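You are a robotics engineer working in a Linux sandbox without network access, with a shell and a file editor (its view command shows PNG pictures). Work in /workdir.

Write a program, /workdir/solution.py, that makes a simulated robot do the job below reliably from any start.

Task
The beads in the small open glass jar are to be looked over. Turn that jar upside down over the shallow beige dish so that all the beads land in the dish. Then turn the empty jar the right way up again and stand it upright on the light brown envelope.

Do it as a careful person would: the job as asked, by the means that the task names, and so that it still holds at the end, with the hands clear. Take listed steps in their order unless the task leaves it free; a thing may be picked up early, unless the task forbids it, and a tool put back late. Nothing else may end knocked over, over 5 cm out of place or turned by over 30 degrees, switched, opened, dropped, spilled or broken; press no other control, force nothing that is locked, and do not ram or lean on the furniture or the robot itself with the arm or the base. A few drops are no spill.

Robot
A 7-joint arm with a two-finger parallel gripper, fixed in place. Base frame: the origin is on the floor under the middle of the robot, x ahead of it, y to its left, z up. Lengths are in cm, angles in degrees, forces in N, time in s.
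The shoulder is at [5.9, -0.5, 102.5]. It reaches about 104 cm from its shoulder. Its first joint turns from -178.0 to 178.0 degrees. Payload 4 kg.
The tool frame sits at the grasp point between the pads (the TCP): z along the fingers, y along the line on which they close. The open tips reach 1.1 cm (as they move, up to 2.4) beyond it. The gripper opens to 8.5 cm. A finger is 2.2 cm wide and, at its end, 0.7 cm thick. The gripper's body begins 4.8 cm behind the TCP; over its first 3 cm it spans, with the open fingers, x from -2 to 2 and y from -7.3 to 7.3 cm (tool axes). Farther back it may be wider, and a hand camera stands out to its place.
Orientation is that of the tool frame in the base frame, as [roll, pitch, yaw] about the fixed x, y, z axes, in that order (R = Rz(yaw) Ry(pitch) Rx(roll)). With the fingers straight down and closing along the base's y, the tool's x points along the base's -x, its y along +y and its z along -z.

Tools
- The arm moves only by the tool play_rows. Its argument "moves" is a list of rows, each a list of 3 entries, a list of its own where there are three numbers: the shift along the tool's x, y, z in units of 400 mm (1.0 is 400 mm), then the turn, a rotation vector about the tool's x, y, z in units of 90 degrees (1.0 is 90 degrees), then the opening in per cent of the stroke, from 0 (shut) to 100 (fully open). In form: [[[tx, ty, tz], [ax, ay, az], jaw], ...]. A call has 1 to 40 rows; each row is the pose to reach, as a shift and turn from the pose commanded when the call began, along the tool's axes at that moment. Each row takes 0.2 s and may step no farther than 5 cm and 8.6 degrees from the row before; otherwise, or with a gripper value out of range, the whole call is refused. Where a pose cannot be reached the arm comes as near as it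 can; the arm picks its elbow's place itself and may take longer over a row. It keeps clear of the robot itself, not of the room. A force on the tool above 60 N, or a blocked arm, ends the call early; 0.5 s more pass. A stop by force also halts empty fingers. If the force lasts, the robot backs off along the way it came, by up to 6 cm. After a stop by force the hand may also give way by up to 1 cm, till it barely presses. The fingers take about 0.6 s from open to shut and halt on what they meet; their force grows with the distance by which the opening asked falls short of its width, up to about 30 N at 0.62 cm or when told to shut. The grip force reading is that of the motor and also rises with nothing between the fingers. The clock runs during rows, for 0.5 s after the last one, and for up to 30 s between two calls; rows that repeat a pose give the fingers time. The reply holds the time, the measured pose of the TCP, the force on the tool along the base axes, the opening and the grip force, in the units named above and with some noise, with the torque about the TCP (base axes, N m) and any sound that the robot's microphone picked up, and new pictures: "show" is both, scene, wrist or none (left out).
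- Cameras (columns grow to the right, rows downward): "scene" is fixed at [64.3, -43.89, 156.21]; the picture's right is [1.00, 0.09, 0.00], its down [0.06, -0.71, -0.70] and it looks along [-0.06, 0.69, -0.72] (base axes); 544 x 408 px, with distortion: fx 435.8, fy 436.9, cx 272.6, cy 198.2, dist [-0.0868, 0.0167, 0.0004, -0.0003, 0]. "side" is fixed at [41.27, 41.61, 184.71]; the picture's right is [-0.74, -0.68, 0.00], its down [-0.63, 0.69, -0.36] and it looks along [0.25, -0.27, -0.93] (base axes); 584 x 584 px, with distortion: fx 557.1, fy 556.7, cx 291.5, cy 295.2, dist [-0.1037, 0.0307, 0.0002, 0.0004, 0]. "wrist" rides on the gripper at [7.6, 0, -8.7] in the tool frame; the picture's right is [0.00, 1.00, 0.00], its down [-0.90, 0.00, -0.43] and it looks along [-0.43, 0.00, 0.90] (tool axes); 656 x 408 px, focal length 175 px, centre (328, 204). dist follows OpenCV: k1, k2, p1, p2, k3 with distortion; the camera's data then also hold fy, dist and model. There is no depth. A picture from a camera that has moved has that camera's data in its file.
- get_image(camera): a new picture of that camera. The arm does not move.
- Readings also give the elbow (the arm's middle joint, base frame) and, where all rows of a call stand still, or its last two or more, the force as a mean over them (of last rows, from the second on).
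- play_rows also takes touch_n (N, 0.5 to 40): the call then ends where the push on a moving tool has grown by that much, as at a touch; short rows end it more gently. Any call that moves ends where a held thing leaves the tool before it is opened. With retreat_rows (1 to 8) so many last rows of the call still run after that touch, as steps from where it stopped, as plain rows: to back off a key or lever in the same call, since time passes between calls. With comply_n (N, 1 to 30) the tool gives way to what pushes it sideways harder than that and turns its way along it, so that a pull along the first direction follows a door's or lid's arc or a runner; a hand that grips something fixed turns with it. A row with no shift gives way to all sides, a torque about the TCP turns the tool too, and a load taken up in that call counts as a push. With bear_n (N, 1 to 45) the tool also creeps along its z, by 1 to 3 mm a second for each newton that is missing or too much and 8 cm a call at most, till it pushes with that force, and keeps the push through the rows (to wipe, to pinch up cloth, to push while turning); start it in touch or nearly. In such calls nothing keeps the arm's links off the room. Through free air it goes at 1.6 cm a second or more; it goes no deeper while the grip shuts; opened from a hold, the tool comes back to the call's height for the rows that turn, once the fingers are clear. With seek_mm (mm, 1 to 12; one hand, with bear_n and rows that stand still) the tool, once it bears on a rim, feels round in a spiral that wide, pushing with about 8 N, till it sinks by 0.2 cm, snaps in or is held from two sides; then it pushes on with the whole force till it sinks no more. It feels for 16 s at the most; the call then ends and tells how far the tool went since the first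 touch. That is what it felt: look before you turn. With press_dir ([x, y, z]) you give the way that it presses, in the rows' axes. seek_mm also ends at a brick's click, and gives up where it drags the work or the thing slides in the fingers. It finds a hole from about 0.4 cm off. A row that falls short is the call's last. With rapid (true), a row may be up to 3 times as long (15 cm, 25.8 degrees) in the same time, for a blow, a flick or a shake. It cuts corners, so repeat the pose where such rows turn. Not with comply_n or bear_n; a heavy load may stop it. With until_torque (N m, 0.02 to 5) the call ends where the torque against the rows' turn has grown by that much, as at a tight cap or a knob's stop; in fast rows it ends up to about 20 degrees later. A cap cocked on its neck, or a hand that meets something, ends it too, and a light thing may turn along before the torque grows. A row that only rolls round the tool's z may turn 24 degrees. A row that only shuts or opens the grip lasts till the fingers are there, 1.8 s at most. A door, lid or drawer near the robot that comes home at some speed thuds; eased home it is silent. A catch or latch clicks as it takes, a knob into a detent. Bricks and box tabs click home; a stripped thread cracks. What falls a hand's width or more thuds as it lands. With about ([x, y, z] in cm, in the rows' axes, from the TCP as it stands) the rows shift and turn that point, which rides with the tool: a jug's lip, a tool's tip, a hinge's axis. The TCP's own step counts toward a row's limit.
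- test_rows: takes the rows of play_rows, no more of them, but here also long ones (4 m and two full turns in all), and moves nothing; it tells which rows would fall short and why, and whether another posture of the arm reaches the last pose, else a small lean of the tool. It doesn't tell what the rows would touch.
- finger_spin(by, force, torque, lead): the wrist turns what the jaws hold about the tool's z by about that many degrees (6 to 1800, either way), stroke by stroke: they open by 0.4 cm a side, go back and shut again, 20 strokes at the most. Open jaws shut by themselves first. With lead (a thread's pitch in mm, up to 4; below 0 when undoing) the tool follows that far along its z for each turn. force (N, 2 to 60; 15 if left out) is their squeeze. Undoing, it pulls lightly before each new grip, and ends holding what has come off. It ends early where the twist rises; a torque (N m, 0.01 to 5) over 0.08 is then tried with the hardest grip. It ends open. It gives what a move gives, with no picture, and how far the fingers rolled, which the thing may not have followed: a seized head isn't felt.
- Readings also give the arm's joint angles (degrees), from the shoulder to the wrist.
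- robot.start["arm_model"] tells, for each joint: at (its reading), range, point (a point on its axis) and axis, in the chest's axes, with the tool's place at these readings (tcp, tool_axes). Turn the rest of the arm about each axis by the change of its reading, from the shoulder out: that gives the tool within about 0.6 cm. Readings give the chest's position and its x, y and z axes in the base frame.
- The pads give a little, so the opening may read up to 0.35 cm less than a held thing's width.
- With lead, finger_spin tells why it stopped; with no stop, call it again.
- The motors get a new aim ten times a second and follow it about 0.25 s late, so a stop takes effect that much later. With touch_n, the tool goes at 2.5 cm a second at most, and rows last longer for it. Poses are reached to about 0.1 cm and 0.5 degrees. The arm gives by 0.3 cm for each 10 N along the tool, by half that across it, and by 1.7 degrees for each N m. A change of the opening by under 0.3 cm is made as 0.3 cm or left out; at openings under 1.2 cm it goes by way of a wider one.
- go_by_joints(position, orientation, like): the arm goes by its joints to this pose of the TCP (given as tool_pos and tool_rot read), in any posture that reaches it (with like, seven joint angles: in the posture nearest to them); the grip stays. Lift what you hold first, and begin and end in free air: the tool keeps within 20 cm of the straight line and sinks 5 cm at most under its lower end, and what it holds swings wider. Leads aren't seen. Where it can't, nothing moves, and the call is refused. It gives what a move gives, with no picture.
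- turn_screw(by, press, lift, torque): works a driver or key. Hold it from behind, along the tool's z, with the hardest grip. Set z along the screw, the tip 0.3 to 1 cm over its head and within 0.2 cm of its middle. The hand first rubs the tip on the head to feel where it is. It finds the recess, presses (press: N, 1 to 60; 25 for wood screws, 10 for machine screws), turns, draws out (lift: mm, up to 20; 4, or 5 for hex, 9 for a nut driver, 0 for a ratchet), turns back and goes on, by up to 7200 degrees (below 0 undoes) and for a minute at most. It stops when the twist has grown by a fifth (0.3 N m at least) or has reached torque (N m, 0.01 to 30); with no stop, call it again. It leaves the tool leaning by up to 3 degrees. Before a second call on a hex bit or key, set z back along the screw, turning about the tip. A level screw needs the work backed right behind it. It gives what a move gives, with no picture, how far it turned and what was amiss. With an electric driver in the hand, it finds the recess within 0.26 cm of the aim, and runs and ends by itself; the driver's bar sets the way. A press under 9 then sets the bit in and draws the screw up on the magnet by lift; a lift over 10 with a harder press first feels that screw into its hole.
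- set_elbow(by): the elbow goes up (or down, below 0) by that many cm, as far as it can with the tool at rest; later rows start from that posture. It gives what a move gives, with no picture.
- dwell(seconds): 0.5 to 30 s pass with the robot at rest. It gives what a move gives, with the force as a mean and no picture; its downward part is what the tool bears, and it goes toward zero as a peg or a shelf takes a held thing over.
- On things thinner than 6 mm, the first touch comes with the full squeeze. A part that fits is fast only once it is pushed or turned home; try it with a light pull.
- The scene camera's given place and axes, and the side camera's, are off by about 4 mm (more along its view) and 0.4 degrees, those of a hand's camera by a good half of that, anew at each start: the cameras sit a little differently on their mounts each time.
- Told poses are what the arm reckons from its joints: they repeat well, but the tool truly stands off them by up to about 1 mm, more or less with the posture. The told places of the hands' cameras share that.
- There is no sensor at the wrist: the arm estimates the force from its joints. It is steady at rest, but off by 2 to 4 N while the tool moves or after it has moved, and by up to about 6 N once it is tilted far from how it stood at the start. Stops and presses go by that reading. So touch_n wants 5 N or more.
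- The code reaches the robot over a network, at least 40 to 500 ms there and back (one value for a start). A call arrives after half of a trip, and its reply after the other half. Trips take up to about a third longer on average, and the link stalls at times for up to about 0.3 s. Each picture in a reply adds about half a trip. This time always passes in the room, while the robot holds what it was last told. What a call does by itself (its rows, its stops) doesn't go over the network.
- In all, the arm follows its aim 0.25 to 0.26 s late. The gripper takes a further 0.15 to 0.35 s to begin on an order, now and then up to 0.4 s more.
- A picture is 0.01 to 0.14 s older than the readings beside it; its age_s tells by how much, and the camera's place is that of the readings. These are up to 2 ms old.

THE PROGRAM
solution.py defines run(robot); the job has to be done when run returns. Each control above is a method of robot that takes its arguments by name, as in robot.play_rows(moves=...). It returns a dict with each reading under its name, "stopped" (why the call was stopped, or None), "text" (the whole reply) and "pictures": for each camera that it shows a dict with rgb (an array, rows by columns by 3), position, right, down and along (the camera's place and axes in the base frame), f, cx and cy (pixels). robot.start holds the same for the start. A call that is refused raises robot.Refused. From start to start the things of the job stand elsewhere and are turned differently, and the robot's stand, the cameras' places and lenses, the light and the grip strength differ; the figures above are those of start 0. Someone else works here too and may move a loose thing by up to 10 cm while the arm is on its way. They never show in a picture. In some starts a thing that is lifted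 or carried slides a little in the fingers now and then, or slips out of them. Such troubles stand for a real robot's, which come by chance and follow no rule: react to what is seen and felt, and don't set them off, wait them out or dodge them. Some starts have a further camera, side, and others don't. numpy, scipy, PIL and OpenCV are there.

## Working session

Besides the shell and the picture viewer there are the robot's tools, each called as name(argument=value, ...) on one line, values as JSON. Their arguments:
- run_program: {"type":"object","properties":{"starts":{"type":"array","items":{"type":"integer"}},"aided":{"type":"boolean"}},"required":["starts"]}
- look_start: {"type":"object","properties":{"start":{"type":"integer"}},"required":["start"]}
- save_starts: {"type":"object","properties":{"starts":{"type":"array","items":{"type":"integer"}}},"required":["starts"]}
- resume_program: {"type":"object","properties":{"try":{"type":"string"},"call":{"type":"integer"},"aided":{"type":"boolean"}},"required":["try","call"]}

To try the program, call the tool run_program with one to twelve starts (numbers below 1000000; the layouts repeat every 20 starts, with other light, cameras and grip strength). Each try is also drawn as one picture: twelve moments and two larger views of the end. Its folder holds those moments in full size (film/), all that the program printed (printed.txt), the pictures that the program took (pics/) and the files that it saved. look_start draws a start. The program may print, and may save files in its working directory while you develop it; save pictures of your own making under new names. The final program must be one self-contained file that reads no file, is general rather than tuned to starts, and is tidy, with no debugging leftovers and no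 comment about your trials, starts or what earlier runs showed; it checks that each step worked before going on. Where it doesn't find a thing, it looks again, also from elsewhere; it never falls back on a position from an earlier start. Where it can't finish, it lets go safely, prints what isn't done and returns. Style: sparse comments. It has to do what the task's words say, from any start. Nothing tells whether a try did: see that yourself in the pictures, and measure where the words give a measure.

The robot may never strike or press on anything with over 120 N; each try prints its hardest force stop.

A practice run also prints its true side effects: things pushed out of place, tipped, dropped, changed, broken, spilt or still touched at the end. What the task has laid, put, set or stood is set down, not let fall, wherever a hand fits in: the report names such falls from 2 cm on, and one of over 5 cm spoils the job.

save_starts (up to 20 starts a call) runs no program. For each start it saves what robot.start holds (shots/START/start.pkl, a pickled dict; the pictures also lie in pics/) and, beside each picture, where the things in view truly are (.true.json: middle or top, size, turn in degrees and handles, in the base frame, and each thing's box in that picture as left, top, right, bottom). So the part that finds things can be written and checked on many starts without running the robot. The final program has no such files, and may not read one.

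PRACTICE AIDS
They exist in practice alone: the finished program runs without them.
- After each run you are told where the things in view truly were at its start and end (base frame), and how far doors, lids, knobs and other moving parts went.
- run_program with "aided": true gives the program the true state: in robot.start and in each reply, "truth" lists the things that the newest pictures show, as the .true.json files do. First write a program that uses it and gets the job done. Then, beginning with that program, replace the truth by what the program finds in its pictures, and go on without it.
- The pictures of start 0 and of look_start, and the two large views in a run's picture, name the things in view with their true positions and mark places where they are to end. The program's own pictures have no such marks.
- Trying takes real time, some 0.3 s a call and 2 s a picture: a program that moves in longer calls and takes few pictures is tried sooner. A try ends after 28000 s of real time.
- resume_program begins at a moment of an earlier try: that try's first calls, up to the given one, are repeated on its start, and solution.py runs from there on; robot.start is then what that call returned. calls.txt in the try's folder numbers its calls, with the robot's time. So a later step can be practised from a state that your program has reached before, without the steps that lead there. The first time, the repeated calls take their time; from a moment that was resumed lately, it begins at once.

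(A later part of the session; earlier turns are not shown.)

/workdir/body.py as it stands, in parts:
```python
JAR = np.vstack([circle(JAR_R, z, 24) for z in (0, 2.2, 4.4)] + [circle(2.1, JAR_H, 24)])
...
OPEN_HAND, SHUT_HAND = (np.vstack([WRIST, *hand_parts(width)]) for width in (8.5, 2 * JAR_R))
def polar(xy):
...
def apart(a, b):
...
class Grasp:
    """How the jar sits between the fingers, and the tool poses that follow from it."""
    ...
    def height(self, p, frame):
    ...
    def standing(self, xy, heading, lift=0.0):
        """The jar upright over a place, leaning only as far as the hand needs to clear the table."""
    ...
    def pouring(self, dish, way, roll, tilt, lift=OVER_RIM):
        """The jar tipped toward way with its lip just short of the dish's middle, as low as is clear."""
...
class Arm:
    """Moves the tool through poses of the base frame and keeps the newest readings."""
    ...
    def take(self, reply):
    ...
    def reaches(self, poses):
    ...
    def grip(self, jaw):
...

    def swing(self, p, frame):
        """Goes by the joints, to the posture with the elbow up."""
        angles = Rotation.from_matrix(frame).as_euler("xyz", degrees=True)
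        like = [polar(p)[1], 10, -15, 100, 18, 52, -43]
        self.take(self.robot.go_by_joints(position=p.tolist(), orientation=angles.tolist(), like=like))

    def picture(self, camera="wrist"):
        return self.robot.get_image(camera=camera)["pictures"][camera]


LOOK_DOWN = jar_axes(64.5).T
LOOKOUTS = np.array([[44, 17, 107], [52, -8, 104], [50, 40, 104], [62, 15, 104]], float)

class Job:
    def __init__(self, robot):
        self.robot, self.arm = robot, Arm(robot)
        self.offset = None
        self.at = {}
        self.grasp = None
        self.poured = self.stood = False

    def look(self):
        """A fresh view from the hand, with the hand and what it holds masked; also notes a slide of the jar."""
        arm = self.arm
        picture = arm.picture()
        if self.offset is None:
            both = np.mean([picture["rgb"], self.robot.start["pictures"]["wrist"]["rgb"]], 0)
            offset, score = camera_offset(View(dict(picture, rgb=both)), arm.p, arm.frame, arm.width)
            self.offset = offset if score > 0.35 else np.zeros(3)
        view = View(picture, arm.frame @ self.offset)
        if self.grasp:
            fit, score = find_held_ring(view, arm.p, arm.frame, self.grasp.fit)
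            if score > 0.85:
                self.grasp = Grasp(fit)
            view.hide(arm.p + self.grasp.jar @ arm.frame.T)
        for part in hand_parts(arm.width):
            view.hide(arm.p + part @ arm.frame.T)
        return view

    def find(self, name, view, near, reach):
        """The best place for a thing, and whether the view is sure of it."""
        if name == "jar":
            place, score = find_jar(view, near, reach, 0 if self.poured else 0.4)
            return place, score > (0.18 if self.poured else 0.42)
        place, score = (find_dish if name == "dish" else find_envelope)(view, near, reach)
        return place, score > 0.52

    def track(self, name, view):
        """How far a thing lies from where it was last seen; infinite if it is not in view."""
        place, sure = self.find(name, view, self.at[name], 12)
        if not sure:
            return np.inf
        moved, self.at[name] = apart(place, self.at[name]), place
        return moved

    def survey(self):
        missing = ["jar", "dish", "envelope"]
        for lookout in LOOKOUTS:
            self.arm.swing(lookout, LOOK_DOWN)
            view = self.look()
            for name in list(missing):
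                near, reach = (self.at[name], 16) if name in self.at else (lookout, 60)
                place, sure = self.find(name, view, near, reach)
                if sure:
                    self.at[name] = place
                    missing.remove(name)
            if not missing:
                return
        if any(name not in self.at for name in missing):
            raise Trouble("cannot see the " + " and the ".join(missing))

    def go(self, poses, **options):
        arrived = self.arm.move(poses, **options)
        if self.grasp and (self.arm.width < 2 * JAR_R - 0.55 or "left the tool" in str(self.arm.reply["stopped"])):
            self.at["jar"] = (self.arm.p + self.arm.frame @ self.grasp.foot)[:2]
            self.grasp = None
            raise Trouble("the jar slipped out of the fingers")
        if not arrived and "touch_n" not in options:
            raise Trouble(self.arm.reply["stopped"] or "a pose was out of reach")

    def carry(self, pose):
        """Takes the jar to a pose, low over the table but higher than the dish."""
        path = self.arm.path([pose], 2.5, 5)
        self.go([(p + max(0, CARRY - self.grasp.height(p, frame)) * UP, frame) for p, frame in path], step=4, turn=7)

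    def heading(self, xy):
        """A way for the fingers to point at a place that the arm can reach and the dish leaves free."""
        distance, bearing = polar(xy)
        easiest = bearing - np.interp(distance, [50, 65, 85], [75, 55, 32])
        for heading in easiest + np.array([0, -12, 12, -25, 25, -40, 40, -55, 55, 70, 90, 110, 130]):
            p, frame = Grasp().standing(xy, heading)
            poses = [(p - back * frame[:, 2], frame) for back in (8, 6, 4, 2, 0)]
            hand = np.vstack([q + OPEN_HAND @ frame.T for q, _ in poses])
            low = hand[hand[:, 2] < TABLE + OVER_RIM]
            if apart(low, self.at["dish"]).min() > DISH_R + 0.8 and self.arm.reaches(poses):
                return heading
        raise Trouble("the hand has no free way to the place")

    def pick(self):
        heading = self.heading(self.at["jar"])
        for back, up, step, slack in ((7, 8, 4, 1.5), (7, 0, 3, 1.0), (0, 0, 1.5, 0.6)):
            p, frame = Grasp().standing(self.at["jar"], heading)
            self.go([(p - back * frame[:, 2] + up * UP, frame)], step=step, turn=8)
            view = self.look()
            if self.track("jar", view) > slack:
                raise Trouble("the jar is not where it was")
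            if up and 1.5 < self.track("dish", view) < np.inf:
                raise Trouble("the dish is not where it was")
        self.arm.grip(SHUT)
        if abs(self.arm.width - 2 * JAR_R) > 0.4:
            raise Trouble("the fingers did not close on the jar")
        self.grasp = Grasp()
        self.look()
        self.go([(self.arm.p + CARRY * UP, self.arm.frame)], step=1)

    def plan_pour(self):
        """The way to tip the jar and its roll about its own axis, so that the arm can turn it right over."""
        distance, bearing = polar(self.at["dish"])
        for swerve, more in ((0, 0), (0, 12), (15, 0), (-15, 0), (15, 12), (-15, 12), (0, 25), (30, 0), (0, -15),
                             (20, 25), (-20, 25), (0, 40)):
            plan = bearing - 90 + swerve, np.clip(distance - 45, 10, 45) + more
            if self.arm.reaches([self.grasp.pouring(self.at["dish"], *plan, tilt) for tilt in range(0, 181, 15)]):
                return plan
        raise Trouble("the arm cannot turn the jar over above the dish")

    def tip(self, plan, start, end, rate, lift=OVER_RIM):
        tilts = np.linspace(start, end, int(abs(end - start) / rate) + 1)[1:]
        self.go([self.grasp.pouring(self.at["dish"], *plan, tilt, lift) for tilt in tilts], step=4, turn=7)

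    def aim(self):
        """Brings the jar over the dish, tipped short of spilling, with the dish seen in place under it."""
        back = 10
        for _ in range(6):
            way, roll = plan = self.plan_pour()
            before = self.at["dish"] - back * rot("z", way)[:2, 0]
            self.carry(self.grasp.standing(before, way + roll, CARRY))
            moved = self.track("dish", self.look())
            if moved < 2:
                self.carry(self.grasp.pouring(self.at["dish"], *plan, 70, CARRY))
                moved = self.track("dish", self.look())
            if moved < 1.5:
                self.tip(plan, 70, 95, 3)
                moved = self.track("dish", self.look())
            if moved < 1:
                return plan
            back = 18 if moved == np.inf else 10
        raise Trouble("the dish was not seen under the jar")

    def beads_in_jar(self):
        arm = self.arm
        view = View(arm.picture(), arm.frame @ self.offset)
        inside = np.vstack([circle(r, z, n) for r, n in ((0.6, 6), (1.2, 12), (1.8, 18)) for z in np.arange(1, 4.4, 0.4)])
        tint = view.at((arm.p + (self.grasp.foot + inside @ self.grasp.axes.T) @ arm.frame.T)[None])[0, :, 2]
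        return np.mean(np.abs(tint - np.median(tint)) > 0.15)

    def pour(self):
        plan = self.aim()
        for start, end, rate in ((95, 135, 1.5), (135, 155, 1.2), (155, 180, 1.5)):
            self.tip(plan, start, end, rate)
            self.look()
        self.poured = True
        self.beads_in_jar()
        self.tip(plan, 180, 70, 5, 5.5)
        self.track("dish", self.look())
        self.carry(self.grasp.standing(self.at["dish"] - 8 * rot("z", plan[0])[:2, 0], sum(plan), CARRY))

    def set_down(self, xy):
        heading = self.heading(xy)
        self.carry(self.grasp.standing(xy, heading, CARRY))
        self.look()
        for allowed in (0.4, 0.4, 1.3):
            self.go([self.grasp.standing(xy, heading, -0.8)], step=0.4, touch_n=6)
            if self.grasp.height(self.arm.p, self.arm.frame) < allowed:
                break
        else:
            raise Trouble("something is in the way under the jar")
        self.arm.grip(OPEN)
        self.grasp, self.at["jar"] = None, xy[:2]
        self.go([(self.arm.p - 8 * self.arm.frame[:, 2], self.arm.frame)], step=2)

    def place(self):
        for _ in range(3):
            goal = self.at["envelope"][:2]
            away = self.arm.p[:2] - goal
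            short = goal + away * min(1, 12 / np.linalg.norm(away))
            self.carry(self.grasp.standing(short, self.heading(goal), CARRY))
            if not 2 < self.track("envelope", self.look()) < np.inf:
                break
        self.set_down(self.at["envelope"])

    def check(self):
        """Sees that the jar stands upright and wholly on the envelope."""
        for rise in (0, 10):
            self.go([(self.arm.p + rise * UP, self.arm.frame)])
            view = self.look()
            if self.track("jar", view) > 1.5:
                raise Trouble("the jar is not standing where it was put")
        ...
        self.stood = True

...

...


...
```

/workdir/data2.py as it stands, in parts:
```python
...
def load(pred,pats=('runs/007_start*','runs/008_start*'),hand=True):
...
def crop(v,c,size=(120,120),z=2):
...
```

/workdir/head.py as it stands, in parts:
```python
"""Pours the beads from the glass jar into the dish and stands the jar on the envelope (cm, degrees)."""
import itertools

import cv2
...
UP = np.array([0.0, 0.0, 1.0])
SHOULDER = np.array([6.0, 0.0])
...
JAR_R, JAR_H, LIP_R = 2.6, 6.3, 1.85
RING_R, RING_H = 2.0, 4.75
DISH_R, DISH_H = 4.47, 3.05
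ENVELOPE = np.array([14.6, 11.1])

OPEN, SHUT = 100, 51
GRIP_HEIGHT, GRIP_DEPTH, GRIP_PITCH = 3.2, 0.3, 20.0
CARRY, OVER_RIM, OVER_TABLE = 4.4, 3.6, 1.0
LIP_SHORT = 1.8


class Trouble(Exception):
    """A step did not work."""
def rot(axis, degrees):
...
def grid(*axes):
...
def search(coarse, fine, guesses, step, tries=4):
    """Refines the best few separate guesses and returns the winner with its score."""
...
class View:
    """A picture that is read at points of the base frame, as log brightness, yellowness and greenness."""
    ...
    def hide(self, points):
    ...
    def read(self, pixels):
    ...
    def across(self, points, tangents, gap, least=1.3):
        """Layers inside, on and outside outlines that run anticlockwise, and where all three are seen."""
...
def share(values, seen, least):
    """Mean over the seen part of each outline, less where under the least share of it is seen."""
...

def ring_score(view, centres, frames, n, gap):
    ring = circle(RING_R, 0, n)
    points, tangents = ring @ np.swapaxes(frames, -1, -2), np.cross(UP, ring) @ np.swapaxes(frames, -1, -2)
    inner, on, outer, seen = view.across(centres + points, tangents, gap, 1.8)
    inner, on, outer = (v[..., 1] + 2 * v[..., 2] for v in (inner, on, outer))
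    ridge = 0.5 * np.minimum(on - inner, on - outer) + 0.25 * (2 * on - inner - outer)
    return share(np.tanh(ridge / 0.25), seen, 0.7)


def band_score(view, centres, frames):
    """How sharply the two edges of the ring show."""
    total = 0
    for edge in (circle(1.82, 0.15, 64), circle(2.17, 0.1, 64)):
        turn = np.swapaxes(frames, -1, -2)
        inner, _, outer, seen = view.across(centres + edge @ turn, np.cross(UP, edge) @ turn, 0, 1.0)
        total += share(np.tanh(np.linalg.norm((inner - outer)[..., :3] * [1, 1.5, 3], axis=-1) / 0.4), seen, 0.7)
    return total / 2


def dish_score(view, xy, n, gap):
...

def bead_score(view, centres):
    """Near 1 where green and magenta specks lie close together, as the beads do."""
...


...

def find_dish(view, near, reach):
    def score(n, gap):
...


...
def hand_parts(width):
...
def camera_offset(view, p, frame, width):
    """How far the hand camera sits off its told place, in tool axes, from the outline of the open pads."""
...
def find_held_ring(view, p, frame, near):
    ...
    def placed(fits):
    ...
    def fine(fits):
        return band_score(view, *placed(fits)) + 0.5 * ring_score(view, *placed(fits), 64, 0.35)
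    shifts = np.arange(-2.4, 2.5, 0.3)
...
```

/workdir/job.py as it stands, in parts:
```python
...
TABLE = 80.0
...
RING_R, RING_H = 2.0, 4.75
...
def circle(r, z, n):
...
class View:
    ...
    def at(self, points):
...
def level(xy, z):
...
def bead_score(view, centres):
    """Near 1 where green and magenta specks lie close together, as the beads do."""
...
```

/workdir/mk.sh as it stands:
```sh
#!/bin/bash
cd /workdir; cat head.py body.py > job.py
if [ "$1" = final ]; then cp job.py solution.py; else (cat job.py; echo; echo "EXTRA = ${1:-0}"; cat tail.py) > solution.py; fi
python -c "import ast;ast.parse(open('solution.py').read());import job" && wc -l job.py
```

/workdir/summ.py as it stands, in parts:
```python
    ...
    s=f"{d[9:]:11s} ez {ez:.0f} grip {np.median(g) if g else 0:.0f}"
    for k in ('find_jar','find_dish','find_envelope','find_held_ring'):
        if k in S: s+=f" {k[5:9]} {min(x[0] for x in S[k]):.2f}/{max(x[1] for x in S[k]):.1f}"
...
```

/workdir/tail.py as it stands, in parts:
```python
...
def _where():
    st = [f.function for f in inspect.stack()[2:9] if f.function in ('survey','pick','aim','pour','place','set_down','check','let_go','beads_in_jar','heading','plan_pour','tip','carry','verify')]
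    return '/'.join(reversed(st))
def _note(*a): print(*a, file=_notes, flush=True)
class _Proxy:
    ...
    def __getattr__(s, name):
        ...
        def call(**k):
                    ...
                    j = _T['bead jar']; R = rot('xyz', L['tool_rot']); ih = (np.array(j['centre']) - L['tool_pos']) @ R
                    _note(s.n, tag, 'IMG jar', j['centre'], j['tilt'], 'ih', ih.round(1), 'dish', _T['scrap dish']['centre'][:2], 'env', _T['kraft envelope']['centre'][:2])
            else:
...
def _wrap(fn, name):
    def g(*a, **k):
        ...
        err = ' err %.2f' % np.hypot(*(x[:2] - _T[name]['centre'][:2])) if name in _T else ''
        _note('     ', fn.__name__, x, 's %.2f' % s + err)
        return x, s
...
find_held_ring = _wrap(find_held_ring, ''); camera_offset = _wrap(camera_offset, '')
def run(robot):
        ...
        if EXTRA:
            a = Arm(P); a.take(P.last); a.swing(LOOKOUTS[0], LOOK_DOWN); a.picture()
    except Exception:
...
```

View /workdir/v/w.jpg

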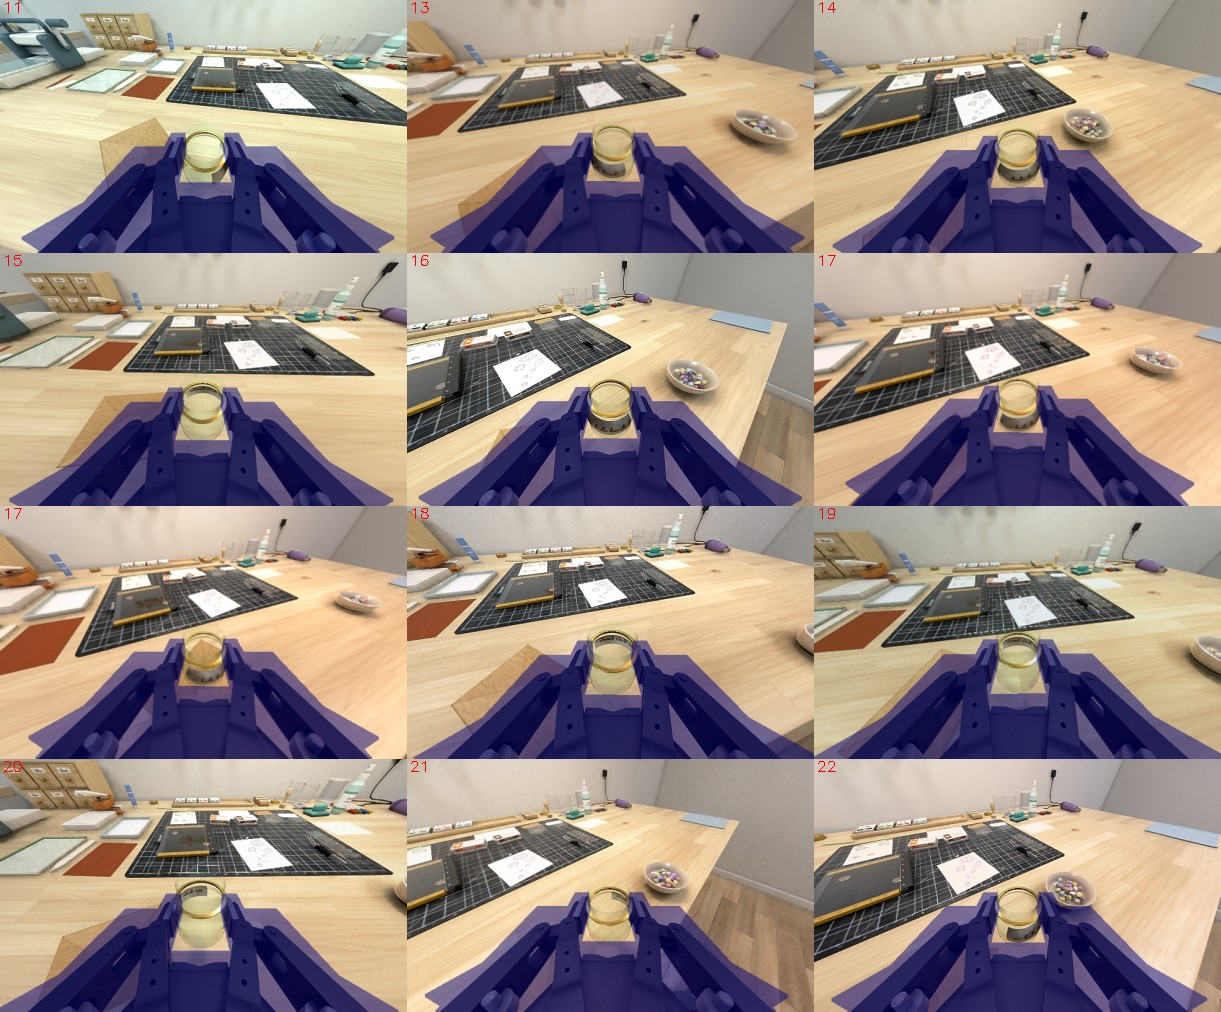

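```bash
cd /workdir; python - <<'EOF'
from data2 import *
V=load(lambda e:e['tag'] in('pour','pour/aim'))
ims=[]
for d in dict.fromkeys(v.d for v in V):
    W=[v for v in V if v.d==d][-5:]
    for v in W[:4]:
        im=v.picture['rgb'][165:300,268:388,::-1].copy(); cv2.putText(im,v.d[9:],(2,12),0,.4,(0,0,255),1); ims.append(im)
    v=W[4]; ims.append(cv2.resize(crop(v,v.T['scrap dish']['centre'],(260,260),1),(135,135),interpolation=cv2.INTER_AREA))
rows=[np.hstack(ims[i:i+10]) for i in range(0,len(ims),10)]
cv2.imwrite('v/w.jpg',np.vstack(rows),[1,92])
EOF
```

```text
(no output)
```

View /workdir/v/w.jpg

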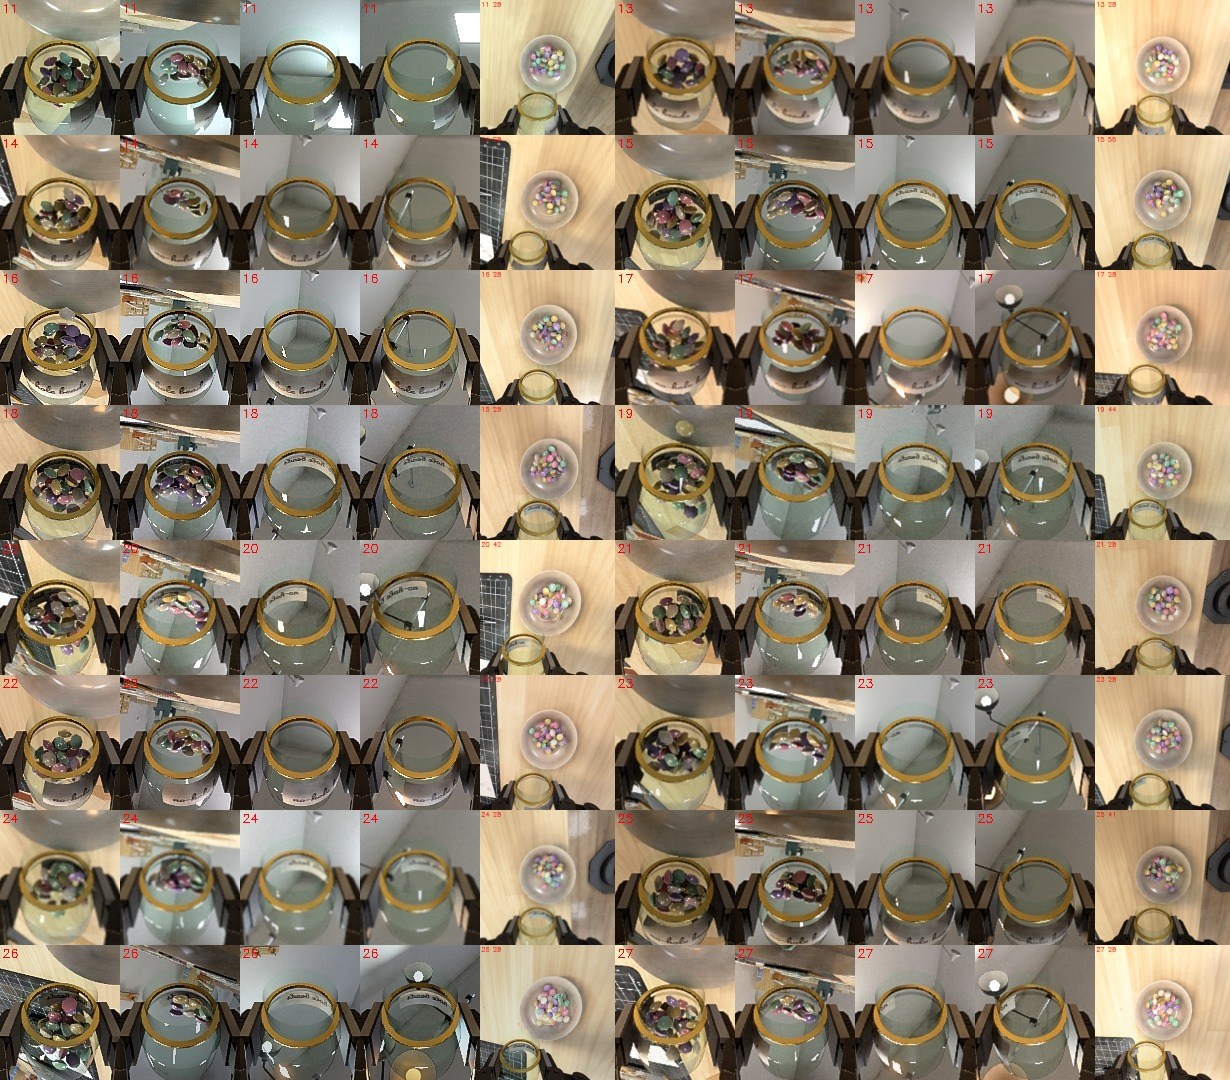

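```bash
cd /workdir; cat > t12.py <<'EOF'
from data2 import *
V=load(lambda e:e['tag'] in('pour','pour/aim'),hand=False)
def left(v,g):
    inside=np.vstack([circle(r,RING_H+0.1,n) for r,n in ((0.25,6),(0.5,12),(0.75,18),(1.0,24),(1.25,30),(1.5,36))])
    L=v.at((v.p+(g.foot+inside@g.axes.T)@v.R.T)[None])[0]
    t=L[:,2]-np.median(L[:,2])
    return np.mean(t<-0.08),np.mean(t>0.08),np.mean(np.abs(t)>0.06), np.abs(t).max()
for d in dict.fromkeys(v.d for v in V):
    W=[v for v in V if v.d==d][-6:]; s=d[9:].ljust(8)
    for v in W[2:5]:
        g=Grasp(find_held_ring(v,v.p,v.R,Grasp().fit)[0]); s+=' %s'%np.array(left(v,g))
    for v in (W[0],W[5]): s+=' dish %.2f'%bead_score(v,level(np.array([v.T['scrap dish']['centre']]),TABLE))[0]
    print(s)
EOF
python t12.py
```

```text
11       [0.22 0.06 0.34 0.36] [0.   0.   0.   0.05] [0.   0.   0.   0.05] dish 0.00 dish 0.95
13       [0.22 0.06 0.33 0.34] [0.   0.   0.   0.05] [0.   0.   0.   0.05] dish 0.00 dish 0.98
14       [0.14 0.05 0.25 0.35] [0.   0.   0.   0.05] [0.   0.   0.01 0.07] dish 0.00 dish 0.97
15       [0.31 0.   0.34 0.42] [0.   0.   0.   0.05] [0.   0.   0.   0.04] dish 0.00 dish 0.91
16       [0.21 0.07 0.33 0.53] [0.   0.   0.   0.05] [0.   0.   0.01 0.08] dish 0.00 dish 0.98
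17       [0.26 0.05 0.37 0.4 ] [0.   0.   0.   0.05] [0.   0.   0.   0.05] dish 0.00 dish 0.96
18       [0.22 0.1  0.39 0.35] [0.   0.   0.   0.04] [0.   0.   0.   0.04] dish 0.00 dish 0.86
19       [0.23 0.05 0.32 0.38] [0.   0.   0.   0.05] [0.   0.   0.01 0.06] dish 0.00 dish 0.97
20       [0.18 0.01 0.22 0.39] [0.   0.   0.01 0.08] [0.   0.01 0.02 0.11] dish 0.00 dish 0.94
21       [0.13 0.   0.15 0.31] [0.   0.   0.   0.06] [0.   0.   0.   0.05] dish 0.00 dish 0.97
22       [0.17 0.05 0.3  0.4 ] [0.   0.   0.   0.05] [0.   0.   0.   0.05] dish 0.00 dish 0.97
23       [0.15 0.01 0.21 0.37] [0.   0.   0.   0.04] [0.   0.   0.   0.04] dish 0.00 dish 0.97
24       [0.21 0.06 0.33 0.45] [0.   0.   0.   0.05] [0.   0.   0.   0.05] dish 0.00 dish 0.97
25       [0.3  0.1  0.43 0.41] [0.   0.   0.   0.05] [0.   0.   0.   0.05] dish 0.00 dish 0.98
26       [0.09 0.05 0.14 0.36] [0.   0.   0.   0.05] [0.   0.   0.01 0.07] dish 0.00 dish 0.94
27       [0.21 0.03 0.27 0.31] [0.   0.   0.02 0.07] [0.   0.   0.01 0.06] dish 0.00 dish 0.96
```

```bash
cd /workdir; python - <<'EOF'
s=open('head.py').read()
s=s.replace('import itertools\n','import contextlib\nimport itertools\n')
s=s.replace('OPEN, SHUT = 100, 51','OPEN, SHUT = 100, 44')
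s=s.replace('LIP_SHORT = 1.8\n','LIP_SHORT, SAFE_TILT = 1.8, 75\nSURE = {"jar": 0.38, "dish": 0.52, "envelope": 0.52}\n')
a=s.index('def ring_score'); b=s.index('def band_score')
s=s[:a]+'''def ring_score(view, centres, frames, n, gap):
    """How far a circle stands out as the gold ring does: yellower than both sides, or glinting, or dark."""
    ring, turn = circle(RING_R, 0, n), np.swapaxes(frames, -1, -2)
    inner, on, outer, seen = view.across(centres + ring @ turn, np.cross(UP, ring) @ turn, gap, 1.8)
    a, b = on - inner, on - outer
    glint = np.maximum(np.minimum(a[..., 0], b[..., 0]), -np.maximum(a[..., 0], b[..., 0]))
    a, b = a[..., 1] + 2 * a[..., 2], b[..., 1] + 2 * b[..., 2]
    gold = 0.5 * np.minimum(a, b) + 0.25 * (a + b)
    return share(np.tanh(4 * gold) / 4 + np.tanh(4 * np.maximum(gold, glint)) / 2, seen, 0.7)


def glass_score(view, xy):
    """How much greener the jar's neck looks than what lies round it."""
    neck = view.at(level(xy, TABLE + RING_H) + circle(RING_R, 0, 16))[..., 2]
    around = view.at(level(xy, TABLE + 2.5) + circle(5, 0, 16))[..., 2]
    return np.tanh((np.median(neck, -1) - np.median(around, -1)) / 0.08)


'''+s[b:]
a=s.index('def bead_score'); b=s.index('def find_dish')
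s=s[:a]+'''def bead_score(view, xy):
    """Near 1 where green and magenta specks lie close together, as the beads do."""
    heap = np.vstack([circle(r, z, n) for r, n in ((0.7, 5), (1.7, 11)) for z in (0.8, 2.2)])
    layers = view.at(level(xy, TABLE) + heap)
    tint, seen = layers[..., 2] - view.tint, layers[..., 3] > 0.99
    green, magenta = (share(np.clip(s * tint - 0.02, 0, 0.15), seen, 0.6) for s in (1, -1))
    return np.tanh(np.sqrt(green * magenta) / 0.015)


def places(near, reach, step):
    n = int(reach / step)
    xy = step * grid(*[np.arange(-n, n + 1)] * 2)
    return xy[np.hypot(*xy.T) <= reach] + near[:2]


def find_jar(view, near, reach, full):
    def score(n, gap):
        return lambda xy: (ring_score(view, level(xy, TABLE + RING_H), np.eye(3), n, gap)
                           + glass_score(view, xy) / 4 + (0.3 * bead_score(view, xy) if full else 0))
    return search(score(16, 0.5), score(64, 0.35), places(near, reach, 0.3), [0.3, 0.3], 8)


'''+s[b:]
s=s.replace("+ 0.5 * ring_score(view, *placed(fits), 64, 0.35)","+ 0.65 * ring_score(view, *placed(fits), 64, 0.35)")
open('head.py','w').write(s)

s=open('body.py').read()
s=s.replace('''    def swing(self, p, frame):
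        """Goes by the joints, to the posture with the elbow up."""
        angles = Rotation.from_matrix(frame).as_euler("xyz", degrees=True)
        like = [polar(p)[1], 10, -15, 100, 18, 52, -43]
        self.take(self.robot.go_by_joints(position=p.tolist(), orientation=angles.tolist(), like=like))

    def picture(self, camera="wrist"):
        return self.robot.get_image(camera=camera)["pictures"][camera]
''','''    def look_down(self, distance, bearing, height):
        """Goes by the joints, elbow up, to where the hand camera looks straight down."""
        p = np.r_[SHOULDER, TABLE] + rot("z", bearing) @ [distance, 0, height]
        self.take(self.robot.go_by_joints(position=p.tolist(), orientation=[180, -25.5, bearing - 24],
                                          like=[bearing - 8, 1, -18, 107, 18, 52, -43]))

    def raise_elbow(self):
        with contextlib.suppress(self.robot.Refused):
            self.take(self.robot.set_elbow(by=20))

    def picture(self):
        return self.robot.get_image(camera="wrist")["pictures"]["wrist"]
''')
s=s[:s.index('LOOK_DOWN = ')]+'''class Job:
    def __init__(self, robot):
        self.robot, self.arm = robot, Arm(robot)
        self.lookouts = [(42, 24, 27), (46, -8, 22), (46, 50, 22), (56, 20, 24)]
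        self.styles = [(0, 0), (0, 12), (15, 0), (-15, 0), (15, 12), (-15, 12), (0, 25), (30, 0), (0, -15), (20, 25)]
        self.offset = None
        self.at = {}
        self.grasp = None
        self.tipped = self.emptied = self.landed = self.stood = False

    def look(self):
        """A fresh view with the hand and what it holds masked; also notes how the jar now sits in the fingers."""
        arm = self.arm
        picture = arm.picture()
        if self.offset is None:
            both = np.mean([picture["rgb"], self.robot.start["pictures"]["wrist"]["rgb"]], 0)
            offset, score = camera_offset(View(dict(picture, rgb=both)), arm.p, arm.frame, arm.width)
            self.offset = offset if score > 0.35 else np.zeros(3)
        view = View(picture, arm.frame @ self.offset)
        if self.grasp:
            fit, score = find_held_ring(view, arm.p, arm.frame, self.grasp.fit)
            if score > 0.85:
                self.grasp = Grasp(fit)
            view.hide(arm.p + self.grasp.jar @ arm.frame.T)
        for part in hand_parts(arm.width):
            view.hide(arm.p + part @ arm.frame.T)
        return view

    def find(self, name, view, near, reach):
        if name == "jar":
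            return find_jar(view, near, reach, not self.tipped)
        return (find_dish if name == "dish" else find_envelope)(view, near, reach)

    def track(self, name, view):
        """How far a thing lies from where it was last seen; infinite if it is not in view."""
        last = self.at[name]
        place, score = self.find(name, view, last, 0.7)
        other, rival = self.find(name, view, last, 12)
        if rival > max(SURE[name], score + 0.1):
            place = other
        elif score < (0.7 if apart(place, last) < 1 else 1) * SURE[name]:
            return np.inf
        self.at[name] = place
        return apart(place, last)

    def survey(self):
        missing = set(SURE)
        for lookout in self.lookouts:
            self.arm.look_down(*lookout)
            view = self.look()
            for name in sorted(missing):
                if name not in self.at or self.track(name, view) == np.inf:
                    place, score = self.find(name, view, view.eye + [10, 0, 0], 50)
                    if score < SURE[name] + 0.03:
                        continue
                    self.at[name] = place
                missing.remove(name)
            if not missing:
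                return
        if missing - set(self.at):
            raise Trouble("cannot see the " + " and the ".join(sorted(missing - set(self.at))))

    def move(self, poses, **options):
        """Moves and notices a lost jar; tells whether the tool arrived."""
        arm = self.arm
        arrived = arm.move(poses, **options)
        if self.grasp and (arm.width < 2 * JAR_R - 0.6 or "left the tool" in str(arm.reply["stopped"])):
            self.at["jar"] = (arm.p + arm.frame @ self.grasp.foot)[:2]
            self.grasp = None
            raise Trouble("the jar slipped out of the fingers")
        return arrived

    def go(self, poses, **options):
        if not self.move(poses, **options):
            raise Trouble(self.arm.reply["stopped"] or "a pose was out of reach")

    def carry(self, pose):
        """Takes the jar to a pose, low over the table but higher than the dish."""
        path = self.arm.path([pose], 2, 5)
        self.go([(p + max(0, CARRY - self.grasp.height(p, frame)) * UP, frame) for p, frame in path], step=4, turn=7)

    def way_in(self, xy, heading):
        p, frame = Grasp().standing(xy, heading)
        return [(p - back * frame[:, 2], frame) for back in (8, 6, 4, 2, 0)]

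    def clears_dish(self, xy, heading):
        hand = np.vstack([p + OPEN_HAND @ frame.T for p, frame in self.way_in(xy, heading)])
        return apart(hand[hand[:, 2] < TABLE + OVER_RIM], self.at["dish"]).min() > DISH_R + 0.8

    def heading(self, xy):
        """A way for the fingers to point at a place that the arm can reach and the dish leaves free."""
        distance, bearing = polar(xy)
        easiest = bearing - np.interp(distance, [50, 65, 85], [75, 55, 32])
        for heading in easiest + np.array([0, -12, 12, -25, 25, -40, 40, -55, 55, 70, 90, 110, 130]):
            if self.clears_dish(xy, heading):
                poses = self.way_in(xy, heading)
                far = np.linalg.norm(poses[0][0] - self.arm.p)
                if self.arm.reaches(self.arm.path(poses[:1], max(4, far / 30), 8) + poses[1:]):
                    return heading
        raise Trouble("the hand has no free way in")

    def near_jar(self, heading, back, up, step):
        p, frame = Grasp().standing(self.at["jar"], heading)
        self.go([(p - back * frame[:, 2] + up * UP, frame)], step=step, turn=8)
        return self.look()

    def pick(self):
        for _ in range(4):
            heading = self.heading(self.at["jar"])
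            view = self.near_jar(heading, 7, 8, 4)
            moved = self.track("jar", view)
            if moved == np.inf:
                del self.at["jar"]
                self.lookouts.append(self.lookouts.pop(0))
                raise Trouble("the jar is not seen from close by")
            self.track("dish", view)
            if moved < 1.5 and self.clears_dish(self.at["jar"], heading):
                break
        else:
            raise Trouble("the jar is not seen to stay in one place")
        for back, step, slack in ((7, 3, 1.0), (0, 1.5, 0.6)):
            if self.track("jar", self.near_jar(heading, back, 0, step)) > slack:
                raise Trouble("the jar is not where it was")
        self.arm.grip(SHUT)
        if abs(self.arm.width - 2 * JAR_R) > 0.5:
            raise Trouble("the fingers did not close on the jar")
        self.grasp = Grasp()
        self.go([(self.arm.p + CARRY * UP, self.arm.frame)], step=1)
        self.look()

    def plan(self, style):
        """The way to tip the jar, across the arm, and its roll about its own axis."""
        distance, bearing = polar(self.at["dish"])
        return bearing - 90 + style[0], np.clip(distance - 45, 10, 45) + style[1]

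    def tipping(self, plan, start, end, rate, lift=OVER_RIM):
        tilts = np.linspace(start, end, int(abs(end - start) / rate) + 2)
        return [self.grasp.pouring(self.at["dish"], *plan, tilt, lift) for tilt in tilts]

    def tilt(self):
        return np.degrees(np.arccos(np.clip(self.arm.frame[2] @ self.grasp.axes[:, 2], -1, 1)))

    def tip(self, plan, end, rate, lift=OVER_RIM):
        return self.move(self.tipping(plan, self.tilt(), end, rate, lift)[1:], step=2.5, turn=7)

    def beside_dish(self, plan, back):
        self.carry(self.grasp.standing(self.at["dish"] - back * rot("z", plan[0])[:2, 0], sum(plan), CARRY))

    def aim(self):
        """Brings the jar over the dish, tipped short of spilling, and makes sure that it can be turned right over."""
        back = 11
        for _ in range(6):
            plan = self.plan(self.styles[0])
            self.beside_dish(plan, back)
            moved = self.track("dish", self.look())
            if moved < 2:
                self.carry(self.grasp.pouring(self.at["dish"], *plan, 45, CARRY))
                self.go(self.tipping(plan, 45, SAFE_TILT, 3, CARRY), step=2.5)
                self.arm.raise_elbow()
                moved = self.track("dish", self.look())
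            back = 18 if moved == np.inf else 11
            if moved < 1.5:
                style = next((s for s in self.styles if self.arm.reaches(self.tipping(self.plan(s), SAFE_TILT, 180, 3))), None)
                if style is None:
                    raise Trouble("the arm cannot turn the jar over above the dish")
                if style == self.styles[0]:
                    return plan
                self.styles.sort(key=lambda s: s != style)
        raise Trouble("the dish was not seen under the jar")

    def beads_in_jar(self):
        """Whether coloured specks show in the mouth of the upturned jar."""
        arm = self.arm
        mouth = np.vstack([circle(0.25 * k, RING_H, 6 * k) for k in range(1, 7)])
        points = arm.p + (self.grasp.foot + mouth @ self.grasp.axes.T) @ arm.frame.T
        tint = View(arm.picture(), arm.frame @ self.offset).at(points[None])[0, :, 2]
        return np.mean(np.abs(tint - np.median(tint)) > 0.12) > 0.025

    def pour(self):
        plan = self.aim()
        self.tipped = True
        for tilt, rate in ((110, 2), (135, 1.5), (155, 1.2), (180, 1.5)):
            if not self.tip(plan, tilt, rate):
                break
            self.look()
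        if self.tilt() > 160:
            for _ in range(3):
                self.emptied = not self.beads_in_jar()
                if self.emptied:
                    break
                for tilt in (140, 165, 145, 175):
                    self.tip(plan, tilt, 5)
        self.tip(plan, SAFE_TILT, 5, 5.5)
        view = self.look()
        self.track("dish", view)
        self.landed = bead_score(view, self.at["dish"][None])[0] > 0.4
        self.tip(plan, 45, 5, CARRY)
        self.beside_dish(plan, 8)
        if not self.emptied:
            self.styles.append(self.styles.pop(0))
            raise Trouble("the jar was not seen empty and upside down")

    def set_down(self, xy):
        arm = self.arm
        if apart(xy, self.at["dish"]) < DISH_R + JAR_R + 0.3:
            raise Trouble("the dish is in the way")
        heading = self.heading(xy)
        self.carry(self.grasp.standing(xy, heading, CARRY))
        self.look()
        for allowed in (0.5, 0.5, 1.3):
            self.move([self.grasp.standing(xy, heading, -0.8)], step=0.4, touch_n=6)
            if self.grasp.height(arm.p, arm.frame) < allowed:
                break
        else:
            raise Trouble("something is in the way under the jar")
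        arm.grip(OPEN)
        self.grasp, self.at["jar"] = None, xy[:2]
        self.go([(arm.p - 8 * arm.frame[:, 2], arm.frame)], step=2)

    def place(self):
        for _ in range(3):
            goal = self.at["envelope"][:2]
            heading = self.heading(goal)
            self.carry(self.grasp.standing(goal - 9 * rot("z", heading)[:2, 0], heading, CARRY))
            if not 3 < self.track("envelope", self.look()) < np.inf:
                break
        self.set_down(self.at["envelope"])

    def check(self):
        """Sees from two heights that the jar stands upright, and that it is wholly on the envelope."""
        first = self.track("jar", self.look())
        self.go([(self.arm.p + 12 * UP, self.arm.frame)])
        view = self.look()
        if self.track("jar", view) > 1 or first == np.inf:
            raise Trouble("the jar is not seen standing where it was put")
        view.hide(np.r_[self.at["jar"], TABLE] + JAR)
        if self.track("envelope", view) == np.inf:
            raise Trouble("the envelope is not seen under the jar")
        if not self.on_envelope():
            raise Trouble("the jar is not wholly on the envelope")
        self.stood = True

    def on_envelope(self):
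        x, y, turn = self.at["envelope"]
        return (np.abs((self.at["jar"] - [x, y]) @ rot("z", turn)[:2, :2]) < ENVELOPE / 2 - JAR_R - 0.5).all()

    def let_go(self):
        """Stands a held jar on a free place and lifts the open hand clear."""
        arm = self.arm
        for name in ("jar", "envelope"):
            if self.grasp:
                with contextlib.suppress(Trouble, self.robot.Refused):
                    self.set_down(self.at[name])
        if self.grasp:
            arm.move([(arm.p - (self.grasp.height(arm.p, arm.frame) + 1) * UP, arm.frame)], step=0.4, touch_n=6)
            self.grasp = None
        arm.grip(OPEN)
        if arm.p[2] < TABLE + 20:
            arm.move([(arm.p + 14 * UP, arm.frame)])

    def attempt(self):
        self.survey()
        self.pick()
        if not self.emptied:
            self.pour()
        self.place()
        self.check()


def run(robot):
    job = Job(robot)
    for _ in range(8):
        try:
            job.attempt()
            break
        except (Trouble, robot.Refused) as trouble:
            print("Trouble:", trouble)
            job.let_go()
    steps = {"emptying the jar": job.emptied, "getting the beads into the dish": job.landed,
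             "standing the jar on the envelope": job.stood}
    undone = [step for step, done in steps.items() if not done]
    print("Not done: " + ", ".join(undone) if undone else "Done.")
'''
open('body.py','w').write(s)
s=open('tail.py').read()
s=s.replace("a.swing(LOOKOUTS[0], LOOK_DOWN)","a.look_down(42,24,27)").replace("'plan_pour',","'near_jar','beside_dish',")
s=s.replace("""        _note('     ', fn.__name__, x, 's %.2f' % s + err)""","""        _note('     ', fn.__name__ + ('_near' if name and a[2] < 1 else ''), x, 's %.2f' % s + err)""")
open('tail.py','w').write(s)
s=open('summ.py').read()
s=s.replace("""('find_jar','find_dish','find_envelope','find_held_ring')""","""('find_jar_near','find_dish_near','find_envelope_near','find_held_ring')""")
open('summ.py','w').write(s)
EOF
./mk.sh 1; cat > t13.py <<'EOF'
from data2 import *
V=load(lambda e:e['tag'] in('survey','') and e['width']>8)
for v in V:
    s=v.d[9:].ljust(4)+v.tag[:3].ljust(4); c=np.array(v.T['bead jar']['centre'][:2]); full=apart(c,np.array(v.T['kraft envelope']['centre']))>3
    for n,f,ex in (('bead jar',lambda *a:find_jar(*a,full),4),('scrap dish',find_dish,5),('kraft envelope',find_envelope,9)):
        c=np.array(v.T[n]['centre'][:2]); t=time.time()
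        job.places=places; x,sc=f(v,v.eye+[10,0,0],50); t=time.time()-t
        job.places=lambda *a:(lambda q:q[apart(q,c)>ex])(places(*a)); x2,sc2=f(v,v.eye+[10,0,0],50)
        s+=f' | {np.hypot(*(x[:2]-c)):.2f} {sc:.2f} false {sc2:.2f} {x2[:2].round()} {t:.1f}s'
    print(s)
job.places=places
V=load(lambda e:re.search('pour|place',e['tag']),hand=False); R={}
for v in V:
    j=v.T['bead jar']; ih=(np.array(j['centre'])-v.p)@v.R
    x,s=find_held_ring(v,v.p,v.R,Grasp().fit); g=Grasp(x); R.setdefault(v.tag,[]).append(np.r_[g.foot+3.15*g.axes[:,2]-ih,s])
for k,r in R.items(): r=np.array(r); print(k,r.mean(0),r.std(0),np.abs(r).max(0),r[:,3].min())
EOF
python t13.py
```

```text
660 job.py
11  sur  | 0.20 0.82 false 0.25 [78. 41.] 0.5s | 0.22 0.74 false 0.44 [85. 51.] 0.1s | 0.26 0.84 false 0.27 [89. -8.] 0.3s
11       | 0.15 0.75 false 0.23 [81. 16.] 0.4s | 0.07 0.81 false 0.38 [85. 54.] 0.1s | 0.33 0.80 false 0.25 [90. -8.] 0.2s
13  sur  | 0.18 0.61 false 0.26 [78. 47.] 0.5s | 0.13 0.74 false 0.32 [82. 54.] 0.1s | 0.06 0.83 false 0.28 [90. -8.] 0.3s
13       | 0.16 0.53 false 0.21 [79. 41.] 0.4s | 0.20 0.77 false 0.34 [76. 55.] 0.1s | 0.06 0.82 false 0.31 [87. -8.] 0.3s
14  sur  | 0.19 0.78 false 0.18 [85. 44.] 0.6s | 0.15 0.72 false 0.33 [85. 25.] 0.1s | 0.24 0.84 false 0.44 [98. 46.] 0.3s
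14       | 0.10 0.59 false 0.18 [85. 12.] 0.4s | 0.19 0.77 false 0.39 [85. 54.] 0.1s | 0.24 0.80 false 0.42 [98. 46.] 0.3s
15  sur  | 0.30 0.82 false 0.23 [81. 46.] 0.6s | 0.21 0.79 false 0.31 [87. 54.] 0.1s | 0.30 0.83 false 0.19 [ 70. -16.] 0.3s
15  sur  | 0.29 0.86 false 0.28 [81. 47.] 0.5s | 0.18 0.79 false 0.36 [87. 54.] 0.1s | 0.25 0.83 false 0.19 [66.  4.] 0.3s
15  sur  | 0.25 0.81 false 0.28 [81. 47.] 0.5s | 0.13 0.79 false 0.33 [87. 54.] 0.1s | 0.22 0.83 false 0.26 [72. 36.] 0.3s
15       | 0.39 0.69 false 0.25 [80. 44.] 0.4s | 0.17 0.82 false 0.26 [34.  6.] 0.1s | 0.25 0.83 false 0.18 [66.  4.] 0.3s
16  sur  | 0.10 0.92 false 0.29 [84. 57.] 0.5s | 0.05 0.79 false 0.29 [32. 14.] 0.1s | 0.17 0.87 false 0.28 [73. 35.] 0.3s
16       | 0.07 0.54 false 0.31 [84. 57.] 0.4s | 0.09 0.84 false 0.38 [87. 38.] 0.1s | 0.25 0.86 false 0.25 [73. 35.] 0.3s
17  sur  | 0.23 0.61 false 0.28 [87. 56.] 0.6s | 0.07 0.75 false 0.38 [86. 50.] 0.1s | 0.19 0.81 false 0.37 [ 88. -13.] 0.3s
17  sur  | 0.19 0.44 false 0.24 [81. 42.] 0.4s | 0.07 0.77 false 0.40 [86. 50.] 0.1s | 0.12 0.78 false 0.37 [ 88. -13.] 0.3s
17  sur  | 0.16 0.57 false 0.22 [89.  1.] 0.4s | 0.12 0.74 false 0.44 [41. -7.] 0.1s | 0.14 0.83 false 0.34 [ 43. -50.] 0.3s
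17       | 0.22 0.43 false 0.22 [80. 33.] 0.4s | 0.08 0.77 false 0.43 [88. 43.] 0.1s | 0.17 0.77 false 0.35 [ 87. -14.] 0.3s
18  sur  | 0.22 0.89 false 0.22 [81. -3.] 0.6s | 0.27 0.78 false 0.45 [85. -0.] 0.1s | 0.47 0.83 false 0.29 [ 89. -13.] 0.3s
18       | 0.33 0.65 false 0.22 [84. 42.] 0.4s | 0.26 0.83 false 0.43 [85.  0.] 0.1s | 0.45 0.81 false 0.43 [97. 42.] 0.3s
19  sur  | 0.16 0.78 false 0.26 [86. 56.] 0.6s | 0.21 0.76 false 0.38 [29. 15.] 0.1s | 0.16 0.83 false 0.15 [66. 21.] 0.3s
19  sur  | 0.16 0.76 false 0.24 [86. 56.] 0.5s | 0.23 0.77 false 0.32 [29. 15.] 0.1s | 0.16 0.83 false 0.10 [66. 19.] 0.3s
19       | 0.16 0.60 false 0.27 [70. 37.] 0.4s | 0.29 0.78 false 0.36 [32. 15.] 0.1s | 0.08 0.78 false 0.11 [60. -8.] 0.3s
20  sur  | 0.15 0.77 false 0.24 [88. 56.] 0.6s | 0.25 0.69 false 0.28 [31. 16.] 0.1s | 0.04 0.85 false 0.25 [78. 42.] 0.3s
20  sur  | 0.09 0.76 false 0.25 [30. 12.] 0.6s | 0.15 0.64 false 0.32 [31. 14.] 0.1s | 0.03 0.84 false 0.19 [65. 57.] 0.3s
20       | 0.08 0.71 false 0.22 [66. 45.] 0.4s | 0.22 0.66 false 0.36 [85. 21.] 0.1s | 0.06 0.75 false 0.31 [78. 35.] 0.3s
21  sur  | 0.17 0.81 false 0.42 [78. 38.] 0.5s | 0.16 0.70 false 0.34 [33. 15.] 0.1s | 0.27 0.71 false 0.17 [58.  4.] 0.3s
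21       | 0.13 0.53 false 0.28 [79. 31.] 0.4s | 0.14 0.75 false 0.36 [33. 15.] 0.1s | 0.27 0.71 false 0.19 [ 65. -26.] 0.3s
22  sur  | 0.06 0.78 false 0.38 [83. 60.] 0.6s | 0.08 0.70 false 0.36 [86. 45.] 0.1s | 0.18 0.86 false 0.22 [72. 23.] 0.3s
22       | 0.08 0.62 false 0.26 [85. 56.] 0.4s | 0.09 0.77 false 0.34 [87. 38.] 0.1s | 0.09 0.84 false 0.28 [ 92. -19.] 0.3s
23  sur  | 0.22 0.70 false 0.13 [82. 48.] 0.5s | 0.13 0.78 false 0.44 [86. -0.] 0.1s | 0.11 0.81 false 0.27 [77. 30.] 0.3s
23       | 0.22 0.51 false 0.15 [84. 43.] 0.4s | 0.11 0.81 false 0.43 [86. -0.] 0.1s | 0.13 0.78 false 0.28 [98. 45.] 0.3s
24  sur  | 0.22 0.53 false 0.29 [87. 55.] 0.6s | 0.20 0.55 false 0.43 [88. 44.] 0.1s | 0.02 0.82 false 0.35 [60. 41.] 0.3s
24       | 0.16 0.36 false 0.20 [83. 37.] 0.4s | 0.23 0.61 false 0.46 [88. 43.] 0.1s | 0.02 0.78 false 0.15 [64. 29.] 0.3s
25  sur  | 0.12 0.79 false 0.23 [83. 48.] 0.6s | 0.16 0.80 false 0.36 [87. 54.] 0.1s | 0.31 0.65 false 0.37 [87. -8.] 0.3s
25       | 0.11 0.56 false 0.21 [77.  3.] 0.4s | 0.16 0.81 false 0.36 [87. 51.] 0.1s | 0.31 0.67 false 0.34 [87. -8.] 0.3s
26  sur  | 0.17 0.80 false 0.26 [88. 55.] 0.6s | 0.28 0.73 false 0.26 [33. 15.] 0.1s | 0.47 0.84 false 0.30 [79. 35.] 0.4s
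26       | 0.41 0.74 false 0.21 [69. 47.] 0.5s | 0.26 0.74 false 0.33 [86. 49.] 0.1s | 0.51 0.76 false 0.35 [98. 44.] 0.4s
27  sur  | 0.08 0.64 false 0.41 [79. 42.] 0.6s | 0.46 0.67 false 0.32 [82. 50.] 0.1s | 0.16 0.87 false 0.32 [ 38. -13.] 0.3s
27       | 0.17 0.48 false 0.27 [79. 38.] 0.5s | 0.46 0.70 false 0.28 [35. 12.] 0.1s | 0.19 0.86 false 0.36 [ 84. -11.] 0.3s
pour/aim [-0.01 -0.01 -0.11  1.33] [0.11 0.06 0.14 0.07] [0.39 0.14 0.46 1.43] 1.1127421447400097
pour [-0.03 -0.02 -0.1   1.4 ] [0.09 0.05 0.16 0.05] [0.24 0.16 0.49 1.46] 1.2167553324086628
pour/beads_in_jar [-0.09 -0.01 -0.06  1.42] [0.1  0.06 0.16 0.02] [0.2  0.11 0.45 1.45] 1.3716808354254373
place [-0.01  0.01 -0.11  1.23] [0.06 0.07 0.16 0.06] [0.12 0.18 0.42 1.32] 1.1093286601203358
place/set_down [-0.03 -0.   -0.05  1.17] [0.09 0.05 0.14 0.05] [0.19 0.13 0.35 1.24] 1.0709379620484314
```

```bash
cd /workdir; python - <<'EOF'
s=open('body.py').read()
a=s.index('    def survey(self):'); b=s.index('    def move(self, poses, **options):\n        """Moves and notices')
s=s[:a]+'''    def spot(self, name, view):
        """Looks for a thing all over the view; a doubtful find is looked at from closer by."""
        if name in self.at and self.track(name, view) < np.inf:
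            return True
        place, score = self.find(name, view, view.eye + [10, 0, 0], 50)
        if 0.7 * SURE[name] < score < SURE[name] + 0.08:
            distance, bearing = polar(place)
            self.arm.look_down(np.clip(distance - 9, 36, 66), bearing, 18)
            place, score = self.find(name, self.look(), place, 12)
        if score > SURE[name]:
            self.at[name] = place
        return score > SURE[name]

    def survey(self):
        missing = list(SURE)
        for lookout in self.lookouts:
            self.arm.look_down(*lookout)
            view = self.look()
            missing = [name for name in missing if not self.spot(name, view)]
            if not missing:
                return
        unknown = [name for name in missing if name not in self.at]
        if unknown:
            raise Trouble("cannot see the " + " and the ".join(unknown))

'''+s[b:]
open('body.py','w').write(s)
EOF
./mk.sh 0
```

```text
668 job.py
```

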